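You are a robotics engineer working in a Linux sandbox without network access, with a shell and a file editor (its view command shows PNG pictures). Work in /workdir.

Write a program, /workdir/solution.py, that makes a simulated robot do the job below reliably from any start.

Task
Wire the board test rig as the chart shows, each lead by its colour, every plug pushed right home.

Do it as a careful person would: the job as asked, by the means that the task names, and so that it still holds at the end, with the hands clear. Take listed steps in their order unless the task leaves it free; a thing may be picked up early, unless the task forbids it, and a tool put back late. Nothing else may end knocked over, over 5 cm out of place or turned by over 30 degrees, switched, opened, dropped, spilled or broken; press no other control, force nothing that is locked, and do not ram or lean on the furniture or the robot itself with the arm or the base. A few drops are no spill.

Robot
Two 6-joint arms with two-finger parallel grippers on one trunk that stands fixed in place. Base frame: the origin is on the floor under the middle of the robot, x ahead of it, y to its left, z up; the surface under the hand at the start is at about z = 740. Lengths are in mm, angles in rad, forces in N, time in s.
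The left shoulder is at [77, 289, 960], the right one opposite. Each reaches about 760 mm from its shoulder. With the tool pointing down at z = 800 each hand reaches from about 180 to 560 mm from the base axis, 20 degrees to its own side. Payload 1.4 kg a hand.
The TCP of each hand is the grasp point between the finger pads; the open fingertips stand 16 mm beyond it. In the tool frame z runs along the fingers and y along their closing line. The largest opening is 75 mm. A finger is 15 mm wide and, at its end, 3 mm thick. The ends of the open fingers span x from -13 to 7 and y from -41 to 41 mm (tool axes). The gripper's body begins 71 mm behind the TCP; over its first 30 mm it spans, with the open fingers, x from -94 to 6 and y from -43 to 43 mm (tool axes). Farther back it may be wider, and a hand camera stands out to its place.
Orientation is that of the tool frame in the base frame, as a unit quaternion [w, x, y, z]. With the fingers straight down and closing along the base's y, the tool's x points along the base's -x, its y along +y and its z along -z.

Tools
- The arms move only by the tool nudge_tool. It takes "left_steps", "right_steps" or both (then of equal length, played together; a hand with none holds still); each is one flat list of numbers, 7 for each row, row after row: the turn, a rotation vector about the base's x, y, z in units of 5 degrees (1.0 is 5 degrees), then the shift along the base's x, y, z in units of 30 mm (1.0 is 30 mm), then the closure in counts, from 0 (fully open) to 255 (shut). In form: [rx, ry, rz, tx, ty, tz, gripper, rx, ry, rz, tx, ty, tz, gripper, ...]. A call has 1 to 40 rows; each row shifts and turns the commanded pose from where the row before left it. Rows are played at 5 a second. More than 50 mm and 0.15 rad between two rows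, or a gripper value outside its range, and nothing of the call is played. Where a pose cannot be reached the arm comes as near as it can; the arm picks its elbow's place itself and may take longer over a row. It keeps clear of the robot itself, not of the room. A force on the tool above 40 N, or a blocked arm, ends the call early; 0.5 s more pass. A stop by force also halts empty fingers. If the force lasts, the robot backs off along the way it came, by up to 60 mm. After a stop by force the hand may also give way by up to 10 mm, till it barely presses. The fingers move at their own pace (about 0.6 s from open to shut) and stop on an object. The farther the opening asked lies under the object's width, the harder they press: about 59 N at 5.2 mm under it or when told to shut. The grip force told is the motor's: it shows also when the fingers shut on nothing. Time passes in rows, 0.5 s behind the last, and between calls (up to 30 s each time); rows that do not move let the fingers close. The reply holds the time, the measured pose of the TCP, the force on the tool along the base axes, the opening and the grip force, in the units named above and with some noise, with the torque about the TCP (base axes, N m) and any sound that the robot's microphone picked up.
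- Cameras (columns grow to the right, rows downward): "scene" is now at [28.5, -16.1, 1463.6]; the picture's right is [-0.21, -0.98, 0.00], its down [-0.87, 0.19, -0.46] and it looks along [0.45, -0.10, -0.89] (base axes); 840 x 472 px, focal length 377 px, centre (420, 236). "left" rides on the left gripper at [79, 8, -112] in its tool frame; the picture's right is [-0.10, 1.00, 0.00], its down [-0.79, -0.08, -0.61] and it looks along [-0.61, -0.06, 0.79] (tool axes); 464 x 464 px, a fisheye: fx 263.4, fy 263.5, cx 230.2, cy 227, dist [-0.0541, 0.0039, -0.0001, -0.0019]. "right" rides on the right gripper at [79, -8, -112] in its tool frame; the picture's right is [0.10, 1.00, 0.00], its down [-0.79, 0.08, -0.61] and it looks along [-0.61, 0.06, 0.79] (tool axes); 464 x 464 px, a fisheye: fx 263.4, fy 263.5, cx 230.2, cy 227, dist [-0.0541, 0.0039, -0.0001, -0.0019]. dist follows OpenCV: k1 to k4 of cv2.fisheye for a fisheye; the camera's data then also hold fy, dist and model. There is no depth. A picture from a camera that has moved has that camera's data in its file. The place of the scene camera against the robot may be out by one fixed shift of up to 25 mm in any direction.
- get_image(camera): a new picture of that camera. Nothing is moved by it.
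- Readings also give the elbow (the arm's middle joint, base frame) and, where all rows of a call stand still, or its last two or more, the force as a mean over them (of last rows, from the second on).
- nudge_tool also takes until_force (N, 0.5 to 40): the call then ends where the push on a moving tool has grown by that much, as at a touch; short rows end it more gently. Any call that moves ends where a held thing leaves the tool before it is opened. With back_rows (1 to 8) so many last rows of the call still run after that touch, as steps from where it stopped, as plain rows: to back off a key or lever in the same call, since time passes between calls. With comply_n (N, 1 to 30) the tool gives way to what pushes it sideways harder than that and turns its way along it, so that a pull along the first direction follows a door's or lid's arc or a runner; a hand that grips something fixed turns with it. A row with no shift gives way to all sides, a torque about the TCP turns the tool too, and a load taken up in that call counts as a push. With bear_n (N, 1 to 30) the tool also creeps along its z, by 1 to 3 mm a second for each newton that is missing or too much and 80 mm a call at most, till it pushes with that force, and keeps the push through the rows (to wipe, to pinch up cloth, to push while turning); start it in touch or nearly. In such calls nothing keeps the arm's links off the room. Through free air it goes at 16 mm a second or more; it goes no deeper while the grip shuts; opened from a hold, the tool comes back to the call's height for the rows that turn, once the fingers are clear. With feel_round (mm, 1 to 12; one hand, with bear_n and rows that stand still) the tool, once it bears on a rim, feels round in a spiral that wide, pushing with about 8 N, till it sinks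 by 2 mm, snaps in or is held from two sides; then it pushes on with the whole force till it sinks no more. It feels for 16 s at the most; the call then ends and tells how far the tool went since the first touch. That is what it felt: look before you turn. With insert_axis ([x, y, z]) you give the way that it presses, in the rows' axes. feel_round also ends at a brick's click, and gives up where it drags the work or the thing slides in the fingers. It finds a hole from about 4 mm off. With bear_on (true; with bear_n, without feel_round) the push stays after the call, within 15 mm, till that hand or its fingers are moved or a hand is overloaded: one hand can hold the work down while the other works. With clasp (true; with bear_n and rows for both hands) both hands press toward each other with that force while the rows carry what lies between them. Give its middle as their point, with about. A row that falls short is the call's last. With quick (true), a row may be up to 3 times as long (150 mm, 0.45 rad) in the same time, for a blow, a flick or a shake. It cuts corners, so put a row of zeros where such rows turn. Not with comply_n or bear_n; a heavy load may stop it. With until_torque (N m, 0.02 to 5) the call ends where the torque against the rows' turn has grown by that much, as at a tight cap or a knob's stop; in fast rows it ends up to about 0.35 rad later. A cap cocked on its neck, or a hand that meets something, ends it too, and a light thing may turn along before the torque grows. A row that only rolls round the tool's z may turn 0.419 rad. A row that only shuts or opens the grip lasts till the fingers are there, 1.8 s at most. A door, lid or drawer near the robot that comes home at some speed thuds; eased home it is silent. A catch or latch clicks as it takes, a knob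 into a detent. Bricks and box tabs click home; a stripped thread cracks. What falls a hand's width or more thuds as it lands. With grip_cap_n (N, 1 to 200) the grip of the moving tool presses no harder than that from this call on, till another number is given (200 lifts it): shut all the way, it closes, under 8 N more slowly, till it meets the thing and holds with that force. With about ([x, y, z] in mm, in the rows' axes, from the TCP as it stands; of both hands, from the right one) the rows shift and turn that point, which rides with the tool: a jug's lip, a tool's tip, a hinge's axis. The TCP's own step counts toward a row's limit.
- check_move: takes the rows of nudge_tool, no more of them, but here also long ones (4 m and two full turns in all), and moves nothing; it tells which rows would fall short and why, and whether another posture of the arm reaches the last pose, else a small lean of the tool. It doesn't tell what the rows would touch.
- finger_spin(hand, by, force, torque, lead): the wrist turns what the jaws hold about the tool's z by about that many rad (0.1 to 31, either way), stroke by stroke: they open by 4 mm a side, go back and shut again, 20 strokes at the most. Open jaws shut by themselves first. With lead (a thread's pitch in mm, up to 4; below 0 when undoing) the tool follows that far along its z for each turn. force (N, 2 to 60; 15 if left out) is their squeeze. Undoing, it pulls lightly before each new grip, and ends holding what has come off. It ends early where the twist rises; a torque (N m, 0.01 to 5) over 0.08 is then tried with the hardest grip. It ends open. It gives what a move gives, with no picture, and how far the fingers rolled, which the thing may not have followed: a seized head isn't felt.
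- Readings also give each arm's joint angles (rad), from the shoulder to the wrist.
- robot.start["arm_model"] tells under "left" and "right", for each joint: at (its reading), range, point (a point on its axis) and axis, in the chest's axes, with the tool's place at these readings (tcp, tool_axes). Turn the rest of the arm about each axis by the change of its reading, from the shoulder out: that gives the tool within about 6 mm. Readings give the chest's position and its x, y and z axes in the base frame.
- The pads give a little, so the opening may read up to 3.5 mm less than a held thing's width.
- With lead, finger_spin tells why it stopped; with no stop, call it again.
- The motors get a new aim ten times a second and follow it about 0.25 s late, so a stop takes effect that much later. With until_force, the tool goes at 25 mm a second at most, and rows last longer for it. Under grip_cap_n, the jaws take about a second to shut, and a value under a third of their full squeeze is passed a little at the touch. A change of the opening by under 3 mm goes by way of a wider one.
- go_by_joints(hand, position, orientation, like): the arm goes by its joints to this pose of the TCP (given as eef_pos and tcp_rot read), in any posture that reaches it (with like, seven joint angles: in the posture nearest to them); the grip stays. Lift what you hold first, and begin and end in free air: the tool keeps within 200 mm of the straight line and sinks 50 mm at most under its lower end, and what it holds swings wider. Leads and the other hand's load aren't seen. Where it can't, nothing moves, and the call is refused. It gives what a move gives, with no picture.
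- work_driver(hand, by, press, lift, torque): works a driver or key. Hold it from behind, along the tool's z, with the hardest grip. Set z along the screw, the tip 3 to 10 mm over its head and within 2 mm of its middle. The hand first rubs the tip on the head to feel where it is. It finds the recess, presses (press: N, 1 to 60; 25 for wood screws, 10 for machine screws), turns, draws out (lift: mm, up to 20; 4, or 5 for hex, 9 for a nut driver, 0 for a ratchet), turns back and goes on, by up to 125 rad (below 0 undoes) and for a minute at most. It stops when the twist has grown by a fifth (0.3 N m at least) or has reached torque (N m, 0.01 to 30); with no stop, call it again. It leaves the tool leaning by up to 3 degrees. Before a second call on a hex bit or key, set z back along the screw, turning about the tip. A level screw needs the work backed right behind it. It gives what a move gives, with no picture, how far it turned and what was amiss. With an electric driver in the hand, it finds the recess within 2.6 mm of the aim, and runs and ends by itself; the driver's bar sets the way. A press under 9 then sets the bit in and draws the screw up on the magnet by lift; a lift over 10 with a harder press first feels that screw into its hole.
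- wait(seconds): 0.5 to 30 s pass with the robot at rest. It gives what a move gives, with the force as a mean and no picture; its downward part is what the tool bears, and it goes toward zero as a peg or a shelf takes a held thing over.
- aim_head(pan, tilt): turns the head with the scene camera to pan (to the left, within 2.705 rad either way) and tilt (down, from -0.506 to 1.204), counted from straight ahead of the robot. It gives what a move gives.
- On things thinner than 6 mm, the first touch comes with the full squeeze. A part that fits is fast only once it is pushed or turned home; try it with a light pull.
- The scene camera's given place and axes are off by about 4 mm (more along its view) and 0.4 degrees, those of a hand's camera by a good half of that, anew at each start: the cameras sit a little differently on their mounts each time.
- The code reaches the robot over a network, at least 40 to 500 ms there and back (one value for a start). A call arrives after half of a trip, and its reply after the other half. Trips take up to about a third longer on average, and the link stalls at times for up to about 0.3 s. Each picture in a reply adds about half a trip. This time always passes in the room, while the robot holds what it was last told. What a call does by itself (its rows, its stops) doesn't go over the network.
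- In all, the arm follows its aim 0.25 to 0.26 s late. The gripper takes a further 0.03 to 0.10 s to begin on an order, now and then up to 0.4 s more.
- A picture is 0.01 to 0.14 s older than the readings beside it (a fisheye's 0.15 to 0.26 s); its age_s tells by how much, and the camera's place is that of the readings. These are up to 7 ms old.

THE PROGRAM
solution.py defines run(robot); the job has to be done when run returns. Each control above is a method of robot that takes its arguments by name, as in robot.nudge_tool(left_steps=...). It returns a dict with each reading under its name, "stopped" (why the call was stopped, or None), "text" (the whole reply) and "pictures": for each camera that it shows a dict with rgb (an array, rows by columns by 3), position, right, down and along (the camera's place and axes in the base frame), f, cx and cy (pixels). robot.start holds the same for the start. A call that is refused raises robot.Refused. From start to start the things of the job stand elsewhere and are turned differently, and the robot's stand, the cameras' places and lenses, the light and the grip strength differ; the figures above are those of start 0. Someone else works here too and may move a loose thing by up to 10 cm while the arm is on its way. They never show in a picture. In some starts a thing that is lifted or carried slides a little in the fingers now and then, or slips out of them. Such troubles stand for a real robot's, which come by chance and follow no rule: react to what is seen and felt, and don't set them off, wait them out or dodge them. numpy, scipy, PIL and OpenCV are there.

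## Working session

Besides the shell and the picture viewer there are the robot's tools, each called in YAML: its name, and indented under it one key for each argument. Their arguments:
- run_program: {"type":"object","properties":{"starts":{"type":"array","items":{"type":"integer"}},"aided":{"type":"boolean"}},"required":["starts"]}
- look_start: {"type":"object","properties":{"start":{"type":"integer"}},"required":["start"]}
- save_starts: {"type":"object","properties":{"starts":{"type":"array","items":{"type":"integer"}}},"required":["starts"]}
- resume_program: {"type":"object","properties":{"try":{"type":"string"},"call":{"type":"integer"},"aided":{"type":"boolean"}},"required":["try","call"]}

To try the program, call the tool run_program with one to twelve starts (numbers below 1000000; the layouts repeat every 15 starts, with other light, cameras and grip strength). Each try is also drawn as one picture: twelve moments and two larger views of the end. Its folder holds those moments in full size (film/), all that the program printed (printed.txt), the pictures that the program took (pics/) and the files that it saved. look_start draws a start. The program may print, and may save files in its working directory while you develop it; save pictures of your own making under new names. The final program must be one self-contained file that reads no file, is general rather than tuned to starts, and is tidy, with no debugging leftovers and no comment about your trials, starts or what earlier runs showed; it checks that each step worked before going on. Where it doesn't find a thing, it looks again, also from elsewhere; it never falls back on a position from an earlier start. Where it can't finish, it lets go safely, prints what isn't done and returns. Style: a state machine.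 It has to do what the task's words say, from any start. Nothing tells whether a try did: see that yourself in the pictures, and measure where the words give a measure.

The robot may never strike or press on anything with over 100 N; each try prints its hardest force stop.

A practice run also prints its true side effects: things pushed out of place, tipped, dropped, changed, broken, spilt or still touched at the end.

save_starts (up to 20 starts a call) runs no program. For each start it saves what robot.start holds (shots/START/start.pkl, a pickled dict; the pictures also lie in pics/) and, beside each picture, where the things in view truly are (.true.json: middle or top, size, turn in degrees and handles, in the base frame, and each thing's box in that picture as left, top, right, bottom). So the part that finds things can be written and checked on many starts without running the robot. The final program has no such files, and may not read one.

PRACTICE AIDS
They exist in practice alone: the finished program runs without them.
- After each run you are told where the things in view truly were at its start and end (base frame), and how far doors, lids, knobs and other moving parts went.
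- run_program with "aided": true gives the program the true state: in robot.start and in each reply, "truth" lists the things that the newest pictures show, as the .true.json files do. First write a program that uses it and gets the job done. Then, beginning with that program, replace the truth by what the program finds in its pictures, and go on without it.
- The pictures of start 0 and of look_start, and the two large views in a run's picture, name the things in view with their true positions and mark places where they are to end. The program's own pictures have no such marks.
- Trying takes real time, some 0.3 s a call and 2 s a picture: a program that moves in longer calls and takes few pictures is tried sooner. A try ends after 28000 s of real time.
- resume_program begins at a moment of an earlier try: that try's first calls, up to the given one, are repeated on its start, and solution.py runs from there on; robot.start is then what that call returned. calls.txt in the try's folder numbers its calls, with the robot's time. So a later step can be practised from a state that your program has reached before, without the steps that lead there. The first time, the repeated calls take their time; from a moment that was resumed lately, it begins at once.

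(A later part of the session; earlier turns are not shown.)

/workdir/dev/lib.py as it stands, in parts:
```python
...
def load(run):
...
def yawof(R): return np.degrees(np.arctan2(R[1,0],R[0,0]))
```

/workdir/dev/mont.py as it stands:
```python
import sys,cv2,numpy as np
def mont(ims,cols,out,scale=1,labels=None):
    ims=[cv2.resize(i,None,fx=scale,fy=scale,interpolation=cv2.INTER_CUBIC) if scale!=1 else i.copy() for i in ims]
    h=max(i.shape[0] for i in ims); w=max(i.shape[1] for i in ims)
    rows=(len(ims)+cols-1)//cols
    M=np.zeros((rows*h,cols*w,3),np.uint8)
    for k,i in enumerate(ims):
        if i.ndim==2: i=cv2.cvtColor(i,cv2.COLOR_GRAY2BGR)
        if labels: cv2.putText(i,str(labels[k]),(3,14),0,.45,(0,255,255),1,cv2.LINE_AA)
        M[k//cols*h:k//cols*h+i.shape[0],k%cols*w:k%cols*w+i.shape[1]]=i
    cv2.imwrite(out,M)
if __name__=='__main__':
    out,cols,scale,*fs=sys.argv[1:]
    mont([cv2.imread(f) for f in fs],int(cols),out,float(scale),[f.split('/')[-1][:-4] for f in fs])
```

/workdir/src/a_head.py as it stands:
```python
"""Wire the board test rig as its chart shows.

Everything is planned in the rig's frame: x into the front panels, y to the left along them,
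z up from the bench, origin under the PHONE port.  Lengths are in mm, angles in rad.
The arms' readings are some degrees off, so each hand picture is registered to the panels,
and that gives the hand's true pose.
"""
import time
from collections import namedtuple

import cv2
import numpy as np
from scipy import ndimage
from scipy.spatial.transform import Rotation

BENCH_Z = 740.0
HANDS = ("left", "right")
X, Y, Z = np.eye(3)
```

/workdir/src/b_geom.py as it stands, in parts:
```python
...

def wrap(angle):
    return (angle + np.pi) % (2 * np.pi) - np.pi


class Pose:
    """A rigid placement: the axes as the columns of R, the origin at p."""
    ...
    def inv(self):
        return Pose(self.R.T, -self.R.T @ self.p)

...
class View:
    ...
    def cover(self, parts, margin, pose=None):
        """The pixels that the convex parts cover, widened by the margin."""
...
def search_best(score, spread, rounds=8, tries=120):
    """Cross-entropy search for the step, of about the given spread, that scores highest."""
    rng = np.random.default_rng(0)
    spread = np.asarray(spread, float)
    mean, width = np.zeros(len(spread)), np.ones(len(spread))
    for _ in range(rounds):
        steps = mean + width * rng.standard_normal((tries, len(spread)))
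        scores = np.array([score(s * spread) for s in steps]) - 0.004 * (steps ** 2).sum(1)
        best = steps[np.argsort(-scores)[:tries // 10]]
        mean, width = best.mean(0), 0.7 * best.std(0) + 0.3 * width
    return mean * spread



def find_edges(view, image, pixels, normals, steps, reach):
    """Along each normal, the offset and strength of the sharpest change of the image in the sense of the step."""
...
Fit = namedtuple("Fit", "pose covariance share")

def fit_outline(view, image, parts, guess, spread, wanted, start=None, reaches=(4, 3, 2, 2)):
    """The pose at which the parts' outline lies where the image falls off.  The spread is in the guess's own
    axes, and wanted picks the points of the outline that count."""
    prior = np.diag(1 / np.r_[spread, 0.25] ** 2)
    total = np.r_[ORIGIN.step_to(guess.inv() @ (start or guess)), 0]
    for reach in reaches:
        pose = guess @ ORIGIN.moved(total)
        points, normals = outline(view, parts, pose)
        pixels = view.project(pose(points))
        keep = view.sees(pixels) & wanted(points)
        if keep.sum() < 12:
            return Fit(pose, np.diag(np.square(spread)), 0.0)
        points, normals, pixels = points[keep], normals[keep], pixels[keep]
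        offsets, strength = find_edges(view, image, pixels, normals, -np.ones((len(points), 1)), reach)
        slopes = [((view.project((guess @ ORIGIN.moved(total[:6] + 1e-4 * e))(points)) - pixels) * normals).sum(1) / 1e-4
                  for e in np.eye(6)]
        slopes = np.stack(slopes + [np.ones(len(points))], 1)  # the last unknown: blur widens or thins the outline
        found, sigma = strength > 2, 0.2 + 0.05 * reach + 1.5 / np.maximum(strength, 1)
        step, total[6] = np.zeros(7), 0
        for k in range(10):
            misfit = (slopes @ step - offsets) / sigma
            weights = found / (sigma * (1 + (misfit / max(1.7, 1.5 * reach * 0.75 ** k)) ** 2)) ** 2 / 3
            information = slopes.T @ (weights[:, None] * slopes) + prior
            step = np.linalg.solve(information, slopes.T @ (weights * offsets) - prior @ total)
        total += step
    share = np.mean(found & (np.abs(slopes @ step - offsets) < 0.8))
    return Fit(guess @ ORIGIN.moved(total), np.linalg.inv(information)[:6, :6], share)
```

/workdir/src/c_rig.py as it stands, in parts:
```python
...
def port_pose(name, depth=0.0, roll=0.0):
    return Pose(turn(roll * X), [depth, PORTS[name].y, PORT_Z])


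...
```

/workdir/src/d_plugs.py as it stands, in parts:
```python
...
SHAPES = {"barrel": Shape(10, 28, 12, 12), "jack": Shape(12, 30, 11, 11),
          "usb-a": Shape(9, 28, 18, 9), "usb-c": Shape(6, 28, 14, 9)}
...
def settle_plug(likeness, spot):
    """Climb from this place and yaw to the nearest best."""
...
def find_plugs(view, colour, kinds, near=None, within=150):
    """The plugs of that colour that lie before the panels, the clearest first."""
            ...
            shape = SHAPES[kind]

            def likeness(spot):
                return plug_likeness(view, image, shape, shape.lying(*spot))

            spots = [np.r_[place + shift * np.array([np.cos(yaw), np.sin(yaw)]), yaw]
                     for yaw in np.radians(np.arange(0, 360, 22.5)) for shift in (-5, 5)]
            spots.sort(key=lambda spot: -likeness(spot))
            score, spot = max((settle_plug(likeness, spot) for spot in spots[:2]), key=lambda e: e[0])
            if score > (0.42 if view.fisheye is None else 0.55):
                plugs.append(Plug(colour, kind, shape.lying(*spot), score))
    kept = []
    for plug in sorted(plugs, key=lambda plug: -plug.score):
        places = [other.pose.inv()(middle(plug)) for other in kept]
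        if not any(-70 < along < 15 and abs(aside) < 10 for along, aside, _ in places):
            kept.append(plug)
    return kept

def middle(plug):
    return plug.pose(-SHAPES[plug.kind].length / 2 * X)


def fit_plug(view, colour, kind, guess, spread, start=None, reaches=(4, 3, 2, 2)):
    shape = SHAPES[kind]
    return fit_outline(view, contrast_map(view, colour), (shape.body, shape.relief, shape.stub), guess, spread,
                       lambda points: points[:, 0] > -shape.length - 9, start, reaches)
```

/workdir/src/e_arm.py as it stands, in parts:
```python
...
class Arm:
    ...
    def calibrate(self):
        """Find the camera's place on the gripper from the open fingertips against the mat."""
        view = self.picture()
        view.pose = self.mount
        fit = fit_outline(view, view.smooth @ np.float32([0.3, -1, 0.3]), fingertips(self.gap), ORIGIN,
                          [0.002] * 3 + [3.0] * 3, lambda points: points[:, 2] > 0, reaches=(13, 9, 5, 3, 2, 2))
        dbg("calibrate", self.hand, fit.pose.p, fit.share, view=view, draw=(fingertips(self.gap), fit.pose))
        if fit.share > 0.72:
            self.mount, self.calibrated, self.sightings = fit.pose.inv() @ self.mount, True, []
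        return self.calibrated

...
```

View /workdir/v/a.png

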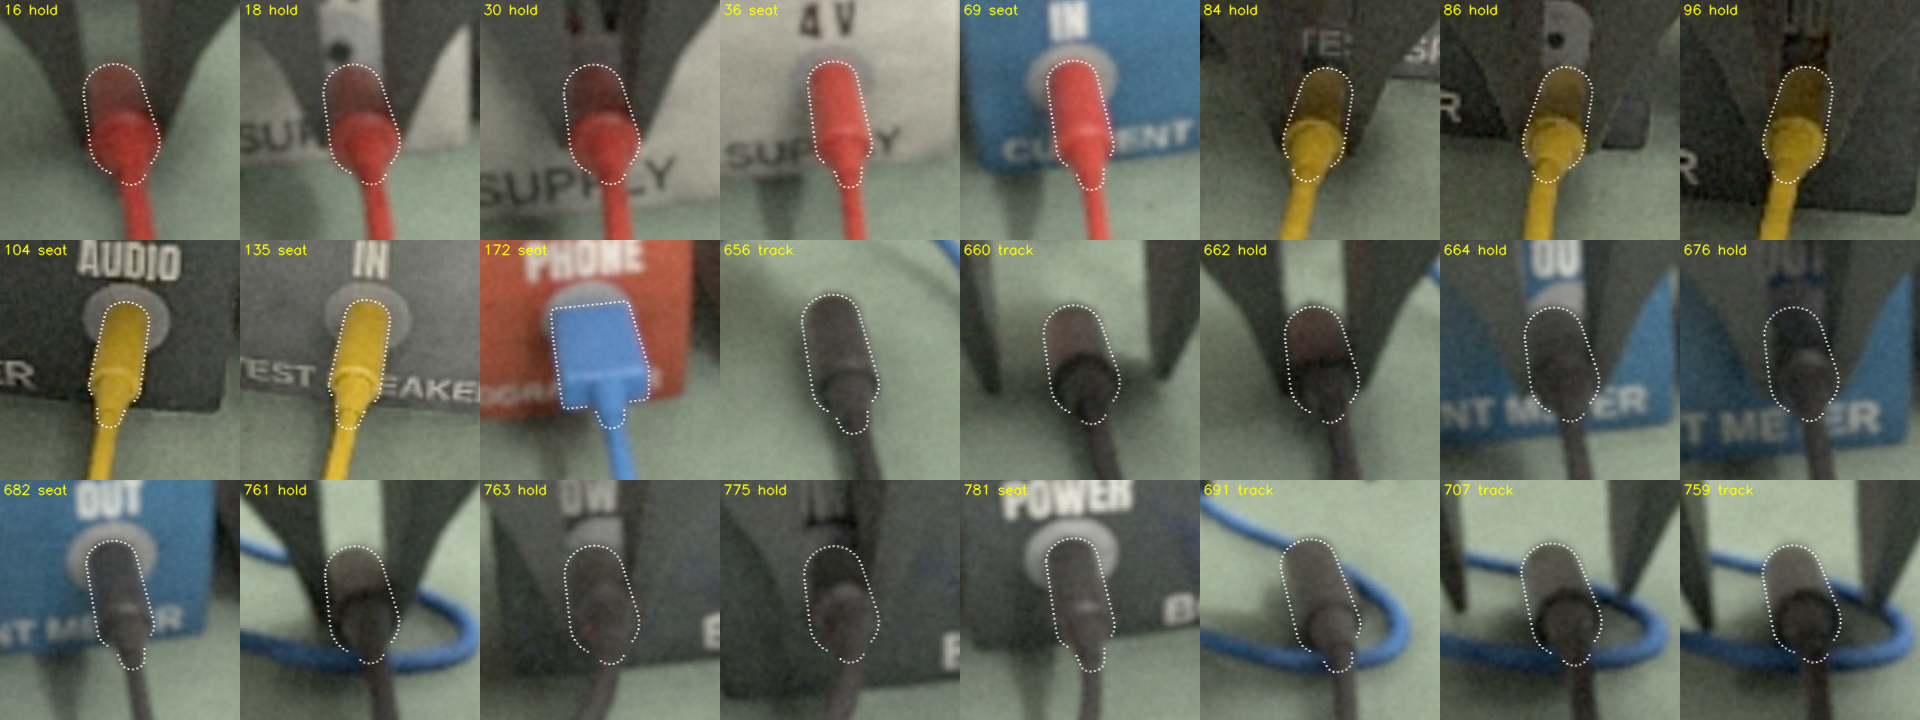

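```bash
cd /workdir; python3 - <<'E'
p='src/b_geom.py'; s=open(p).read()
s=s.replace('''    """The pose at which the parts' outline lies where the image falls off.  The spread is in the guess's own
    axes, and wanted picks the points of the outline that count."""
    prior = np.diag(1 / np.r_[spread, 0.25] ** 2)
''','''    """The pose at which the parts' outline lies where the image falls off.  The covariance is that of the guess,
    in its own axes, and wanted picks the points of the outline that count."""
    prior = np.linalg.inv(block_diag(covariance, 0.25 ** 2))
''').replace("def fit_outline(view, image, parts, guess, spread, wanted","def fit_outline(view, image, parts, guess, covariance, wanted").replace("return Fit(pose, np.diag(np.square(spread)), 0.0)","return Fit(pose, covariance, 0.0)")
s=s.replace('''def wrap(angle):''','''def variances(*spreads):
    return np.diag(np.square(spreads))


def wrap(angle):''').replace("    return mean * spread\n\n\n\n","    return mean * spread\n\n\n")
open(p,'w').write(s)
p='src/a_head.py'; s=open(p).read()
s=s.replace("from scipy import ndimage\n","from scipy import ndimage\nfrom scipy.linalg import block_diag\n"); open(p,'w').write(s)
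p='src/e_arm.py'; s=open(p).read()
s=s.replace("""                          [0.002] * 3 + [3.0] * 3, lambda points: points[:, 2] > 0, reaches=(13, 9, 5, 3, 2, 2))""","""                          variances(0.002, 0.002, 0.002, 3, 3, 3), lambda points: points[:, 2] > 0,
                          reaches=(13, 9, 5, 3, 2, 2))""")
open(p,'w').write(s)
p='src/d_plugs.py'; s=open(p).read()
s=s.replace("""            score, spot = max((settle_plug(likeness, spot) for spot in spots[:2]), key=lambda e: e[0])
""","""            settled = [settle_plug(likeness, spot) for spot in spots[:2]]
            x0, y0, yaw = max(settled, key=lambda e: e[0])[1]
            settled.append(settle_plug(likeness, np.array([x0 - 4 * np.cos(yaw), y0 - 4 * np.sin(yaw), yaw + np.pi])))
            score, spot = max(settled, key=lambda e: e[0])
""")
s=s.replace("def fit_plug(view, colour, kind, guess, spread,","def fit_plug(view, colour, kind, guess, covariance,").replace("shape.stub), guess, spread,","shape.stub), guess, covariance,")
open(p,'w').write(s)
E
cat > dev/h2.py <<'E'
from lib import *
V,L=load('013_start0'); rig=Pose(np.eye(3),[515.3,7.3,740])
for n in (592,596,628,633,648):
    v=V[n]; v.hidden=v.hidden|v.cover([port_pose('programmer PHONE')(SHAPES['usb-a'].body)],2)
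    print(n,v.fisheye is not None,[(p.pose.p[:2].round(),round(yawof(p.pose.R)),round(p.score,2)) for p in find_plugs(v,'blue',['usb-c'])])
def truth(v,col,c):
    o=min([o for o in v.d['truth'] if o['name']==col+' plug'],key=lambda o:np.linalg.norm(rig(c)-o['centre'])); return rig.inv()(o['centre']),o['yaw']+90
for col,kind,ns in (('red','barrel',(8,10,12,14)),('red','barrel',(41,43,45,47)),('yellow','jack',(76,78,80,82)),('blue','usb-a',(140,142,144,146)),('blue','usb-c',(177,179,181,183)),('black','barrel',(654,656,658,660)),('black','barrel',(689,691,693,695)),('black','barrel',(718,720,722,724)),('black','barrel',(747,749,751,753))):
    sh=SHAPES[kind]; near=V[ns[-1]].tool.p
    p=min(find_plugs(V[ns[0]],col,[kind],near,60),key=lambda p:np.linalg.norm(middle(p)-near))
    pose,C=p.pose,variances(.02,.06,.1,3,3,2); s=''
    for n in ns:
        f=fit_plug(V[n],col,kind,pose,C+variances(.003,.003,.01,.7,.7,.4),reaches=(6,4,3,2,2)); pose,C=f.pose,f.covariance
        c=pose((sh.pin-sh.length-10)/2*X); t,y=truth(V[n],col,c)
        s+=f' | {f.share:.2f} {((c-t)@pose.R).round(1)} y{yawof(pose.R)-y:.0f} p{np.degrees(pose.R[2,0]):.0f}'
    print(col,t[2],s, np.sqrt(np.diag(C))[[1,3,5]])
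E
cd dev; python3 h2.py
```

```text
592 True [(array([  -7., -123.]), -12, np.float64(0.87))]
596 True [(array([  -7., -123.]), -12, np.float64(0.87))]
628 True [(array([  -7., -123.]), -12, np.float64(0.88))]
633 True [(array([  -7., -123.]), -12, np.float64(0.87))]
648 True [(array([  -8., -124.]), -14, np.float64(0.88))]
red 6.0  | 1.00 [ 1.7  0.3 -0.9] y0 p1 | 0.98 [ 2.4  0.5 -1.8] y0 p2 | 0.98 [ 2.6  0.3 -1.8] y1 p2 | 0.89 [ 2.7  0.2 -1.7] y1 p2 [0.01 1.42 0.59]
red 6.0  | 0.95 [ 1.8 -0.2 -0.5] y-0 p-0 | 0.88 [ 2.2  0.1 -0.7] y-1 p-0 | 1.00 [ 2.7  0.1 -0.9] y-0 p-0 | 0.98 [ 3.6 -0.2 -1.1] y0 p0 [0.01 1.45 0.54]
yellow 5.0  | 1.00 [ 0.5  0.3 -0.2] y-0 p1 | 0.98 [ 0.7  0.3 -0. ] y-0 p-0 | 1.00 [1.4 0.8 0.2] y0 p-1 | 0.94 [1.9 1.1 0.5] y0 p-1 [0.01 1.5  0.55]
blue 4.0  | 0.97 [0.5 0.7 0.3] y0 p-2 | 0.96 [ 1.4  0.5 -0.3] y0 p-1 | 1.00 [ 2.   0.5 -0.5] y0 p-1 | 0.96 [ 2.3  0.6 -0.4] y0 p-1 [0.01 1.11 0.45]
blue 4.0  | 0.94 [0.3 0.2 0. ] y-0 p-0 | 0.94 [0.6 0.1 0.2] y-0 p-0 | 0.94 [1.2 0.3 0.1] y-0 p-1 | 0.86 [ 1.3 -0.   0.1] y-0 p-1 [0.01 1.34 0.54]
black 6.0  | 1.00 [ 2.4  1.  -1.5] y-0 p0 | 0.67 [ 3.1  0.9 -2. ] y-0 p2 | 0.70 [ 3.8  0.7 -2. ] y-0 p1 | 0.72 [ 4.5  0.6 -1.8] y0 p2 [0.02 1.5  0.57]
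black 7.0  | 0.92 [ 2.3  1.3 -2.3] y-3 p0 | 0.42 [ 1.6  0.7 -1.5] y-2 p0 | 0.52 [ 2.1  0.1 -1.4] y-1 p-1 | 0.62 [ 2.7 -0.1 -1.4] y-0 p-1 [0.01 1.38 0.52]
black 7.0  | 0.86 [ 1.7  2.2 -2.6] y-3 p1 | 0.53 [ 1.4  1.5 -0.5] y-1 p-2 | 0.65 [ 1.8  1.4 -0.4] y0 p-2 | 0.61 [ 2.3  1.3 -0.5] y1 p-2 [0.01 1.32 0.44]
black 7.0  | 0.86 [ 2.1  2.1 -2.1] y-2 p0 | 0.47 [ 2.5  2.  -1.1] y-1 p-2 | 0.60 [ 2.9  1.5 -0.8] y-0 p-2 | 0.64 [ 3.5  1.7 -1. ] y0 p-1 [0.01 1.29 0.43]
```

```bash
cd /workdir; sed -i 's/block_diag(covariance, 0.25 \*\* 2)/block_diag(covariance, BLUR ** 2)/' src/b_geom.py; cd dev; python3 - <<'E'
exec(open('h2.py').read().split("for n in (592")[0]); 
def truth(v,col,c):
    o=min([o for o in v.d['truth'] if o['name']==col+' plug'],key=lambda o:np.linalg.norm(rig(c)-o['centre'])); return rig.inv()(o['centre']),o['yaw']+90
cases=(('red','barrel',(8,10,12,14)),('red','barrel',(41,43,45,47)),('yellow','jack',(76,78,80,82)),('yellow','jack',(109,111,113,115)),('blue','usb-a',(140,142,144,146)),('blue','usb-c',(177,179,181,183)),('black','barrel',(654,656,658,660)),('black','barrel',(689,691,693,695)),('black','barrel',(718,720,722,724)),('black','barrel',(747,749,751,753)))
BLUR=.25
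P=[min(find_plugs(V[ns[0]],col,[kind],V[ns[-1]].tool.p,60),key=lambda p:np.linalg.norm(middle(p)-V[ns[-1]].tool.p)) for col,kind,ns in cases]
for BLUR,zs,q,qz in ((.25,1.2,.3,.4),(.8,1.2,.3,.4),(.8,1.2,.7,.4),(.8,.6,.4,.6),(.8,2,.3,.4)):
  s=''
  for (col,kind,ns),p in zip(cases,P):
    sh=SHAPES[kind]; pose,C=p.pose,variances(.02,.05,.1,3,3,zs)
    for n in ns:
        f=fit_plug(V[n],col,kind,pose,C+variances(.003,.003,.01,q,.7,qz),reaches=(6,4,3,2,2)); pose,C=f.pose,f.covariance
    c=pose((sh.pin-sh.length-10)/2*X); t,y=truth(V[n],col,c); e=(c-t)@pose.R
    s+=f' | {e[0]:.1f} {e[2]:.1f} p{np.degrees(pose.R[2,0]):.0f}'
  print(BLUR,zs,q,qz,s)
E
```

```text
Traceback (most recent call last):
  File "<stdin>", line 12, in <module>
  File "built", line 563, in fit_plug
  File "built", line 198, in fit_outline
NameError: name 'BLUR' is not defined
```

```bash
cd /workdir/dev; cat > h3.py <<'E'
exec(open('h2.py').read().split("for n in (592")[0]); import lib
def truth(v,col,c):
    o=min([o for o in v.d['truth'] if o['name']==col+' plug'],key=lambda o:np.linalg.norm(rig(c)-o['centre'])); return rig.inv()(o['centre']),o['yaw']+90
cases=(('red','barrel',(8,10,12,14)),('red','barrel',(41,43,45,47)),('yellow','jack',(76,78,80,82)),('yellow','jack',(109,111,113,115)),('blue','usb-a',(140,142,144,146)),('blue','usb-c',(177,179,181,183)),('black','barrel',(654,656,658,660)),('black','barrel',(689,691,693,695)),('black','barrel',(718,720,722,724)),('black','barrel',(747,749,751,753)))
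P=[min(find_plugs(V[ns[0]],col,[kind],V[ns[-1]].tool.p,60),key=lambda p:np.linalg.norm(middle(p)-V[ns[-1]].tool.p)) for col,kind,ns in cases]
for lib.BLUR,zs,q,qz in ((.25,1.2,.3,.4),(.8,1.2,.3,.4),(.8,1.2,.7,.4),(.8,.6,.4,.6),(.8,2,.3,.4)):
  s=''
  for (col,kind,ns),p in zip(cases,P):
    sh=SHAPES[kind]; pose,C=p.pose,variances(.02,.05,.1,3,3,zs)
    for n in ns:
        f=fit_plug(V[n],col,kind,pose,C+variances(.003,.003,.01,q,.7,qz),reaches=(6,4,3,2,2)); pose,C=f.pose,f.covariance
    c=pose((sh.pin-sh.length-10)/2*X); t,y=truth(V[n],col,c); e=(c-t)@pose.R
    s+=f' | {e[0]:.1f} {e[2]:.1f} p{np.degrees(pose.R[2,0]):.0f}'
  print(lib.BLUR,zs,q,qz,s)
E
python3 h3.py
```

```text
0.25 1.2 0.3 0.4  | 2.2 -1.4 p1 | 2.6 -0.6 p-0 | 0.7 0.9 p-1 | 0.4 -0.5 p-2 | 1.2 -0.0 p-1 | 0.5 0.4 p-1 | 2.7 -1.0 p1 | 2.1 -1.3 p-0 | 1.2 -0.1 p-2 | 2.3 -0.6 p-2
0.8 1.2 0.3 0.4  | 1.8 -1.3 p2 | 1.8 -0.3 p1 | 0.2 1.1 p-1 | -0.3 -0.1 p-2 | 0.4 0.3 p-1 | -0.1 0.7 p-0 | 1.9 -0.8 p3 | 2.0 -1.5 p3 | 1.1 -0.2 p0 | 1.7 -0.6 p0
0.8 1.2 0.7 0.4  | 1.5 -1.1 p1 | 1.8 -0.2 p-0 | 0.6 1.0 p-1 | -0.1 -0.2 p-2 | 0.6 0.2 p-1 | 0.2 0.6 p-0 | 2.2 -1.0 p3 | 2.1 -1.5 p3 | 1.5 -0.4 p0 | 2.2 -0.8 p0
0.8 0.6 0.4 0.6  | 1.4 -1.0 p1 | 1.6 -0.2 p0 | 0.2 1.2 p-1 | -0.3 -0.1 p-2 | 0.4 0.3 p-1 | -0.0 0.7 p-0 | 1.9 -0.8 p3 | 1.9 -1.2 p1 | 1.2 -0.3 p0 | 1.9 -0.6 p0
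0.8 2 0.3 0.4  | 2.0 -1.4 p2 | 1.8 -0.2 p-0 | 0.2 1.2 p-1 | -0.4 -0.1 p-2 | 0.5 0.3 p-1 | -0.1 0.7 p-0 | 1.9 -0.8 p3 | 1.9 -1.2 p1 | 1.0 -0.2 p0 | 1.8 -0.6 p0
```

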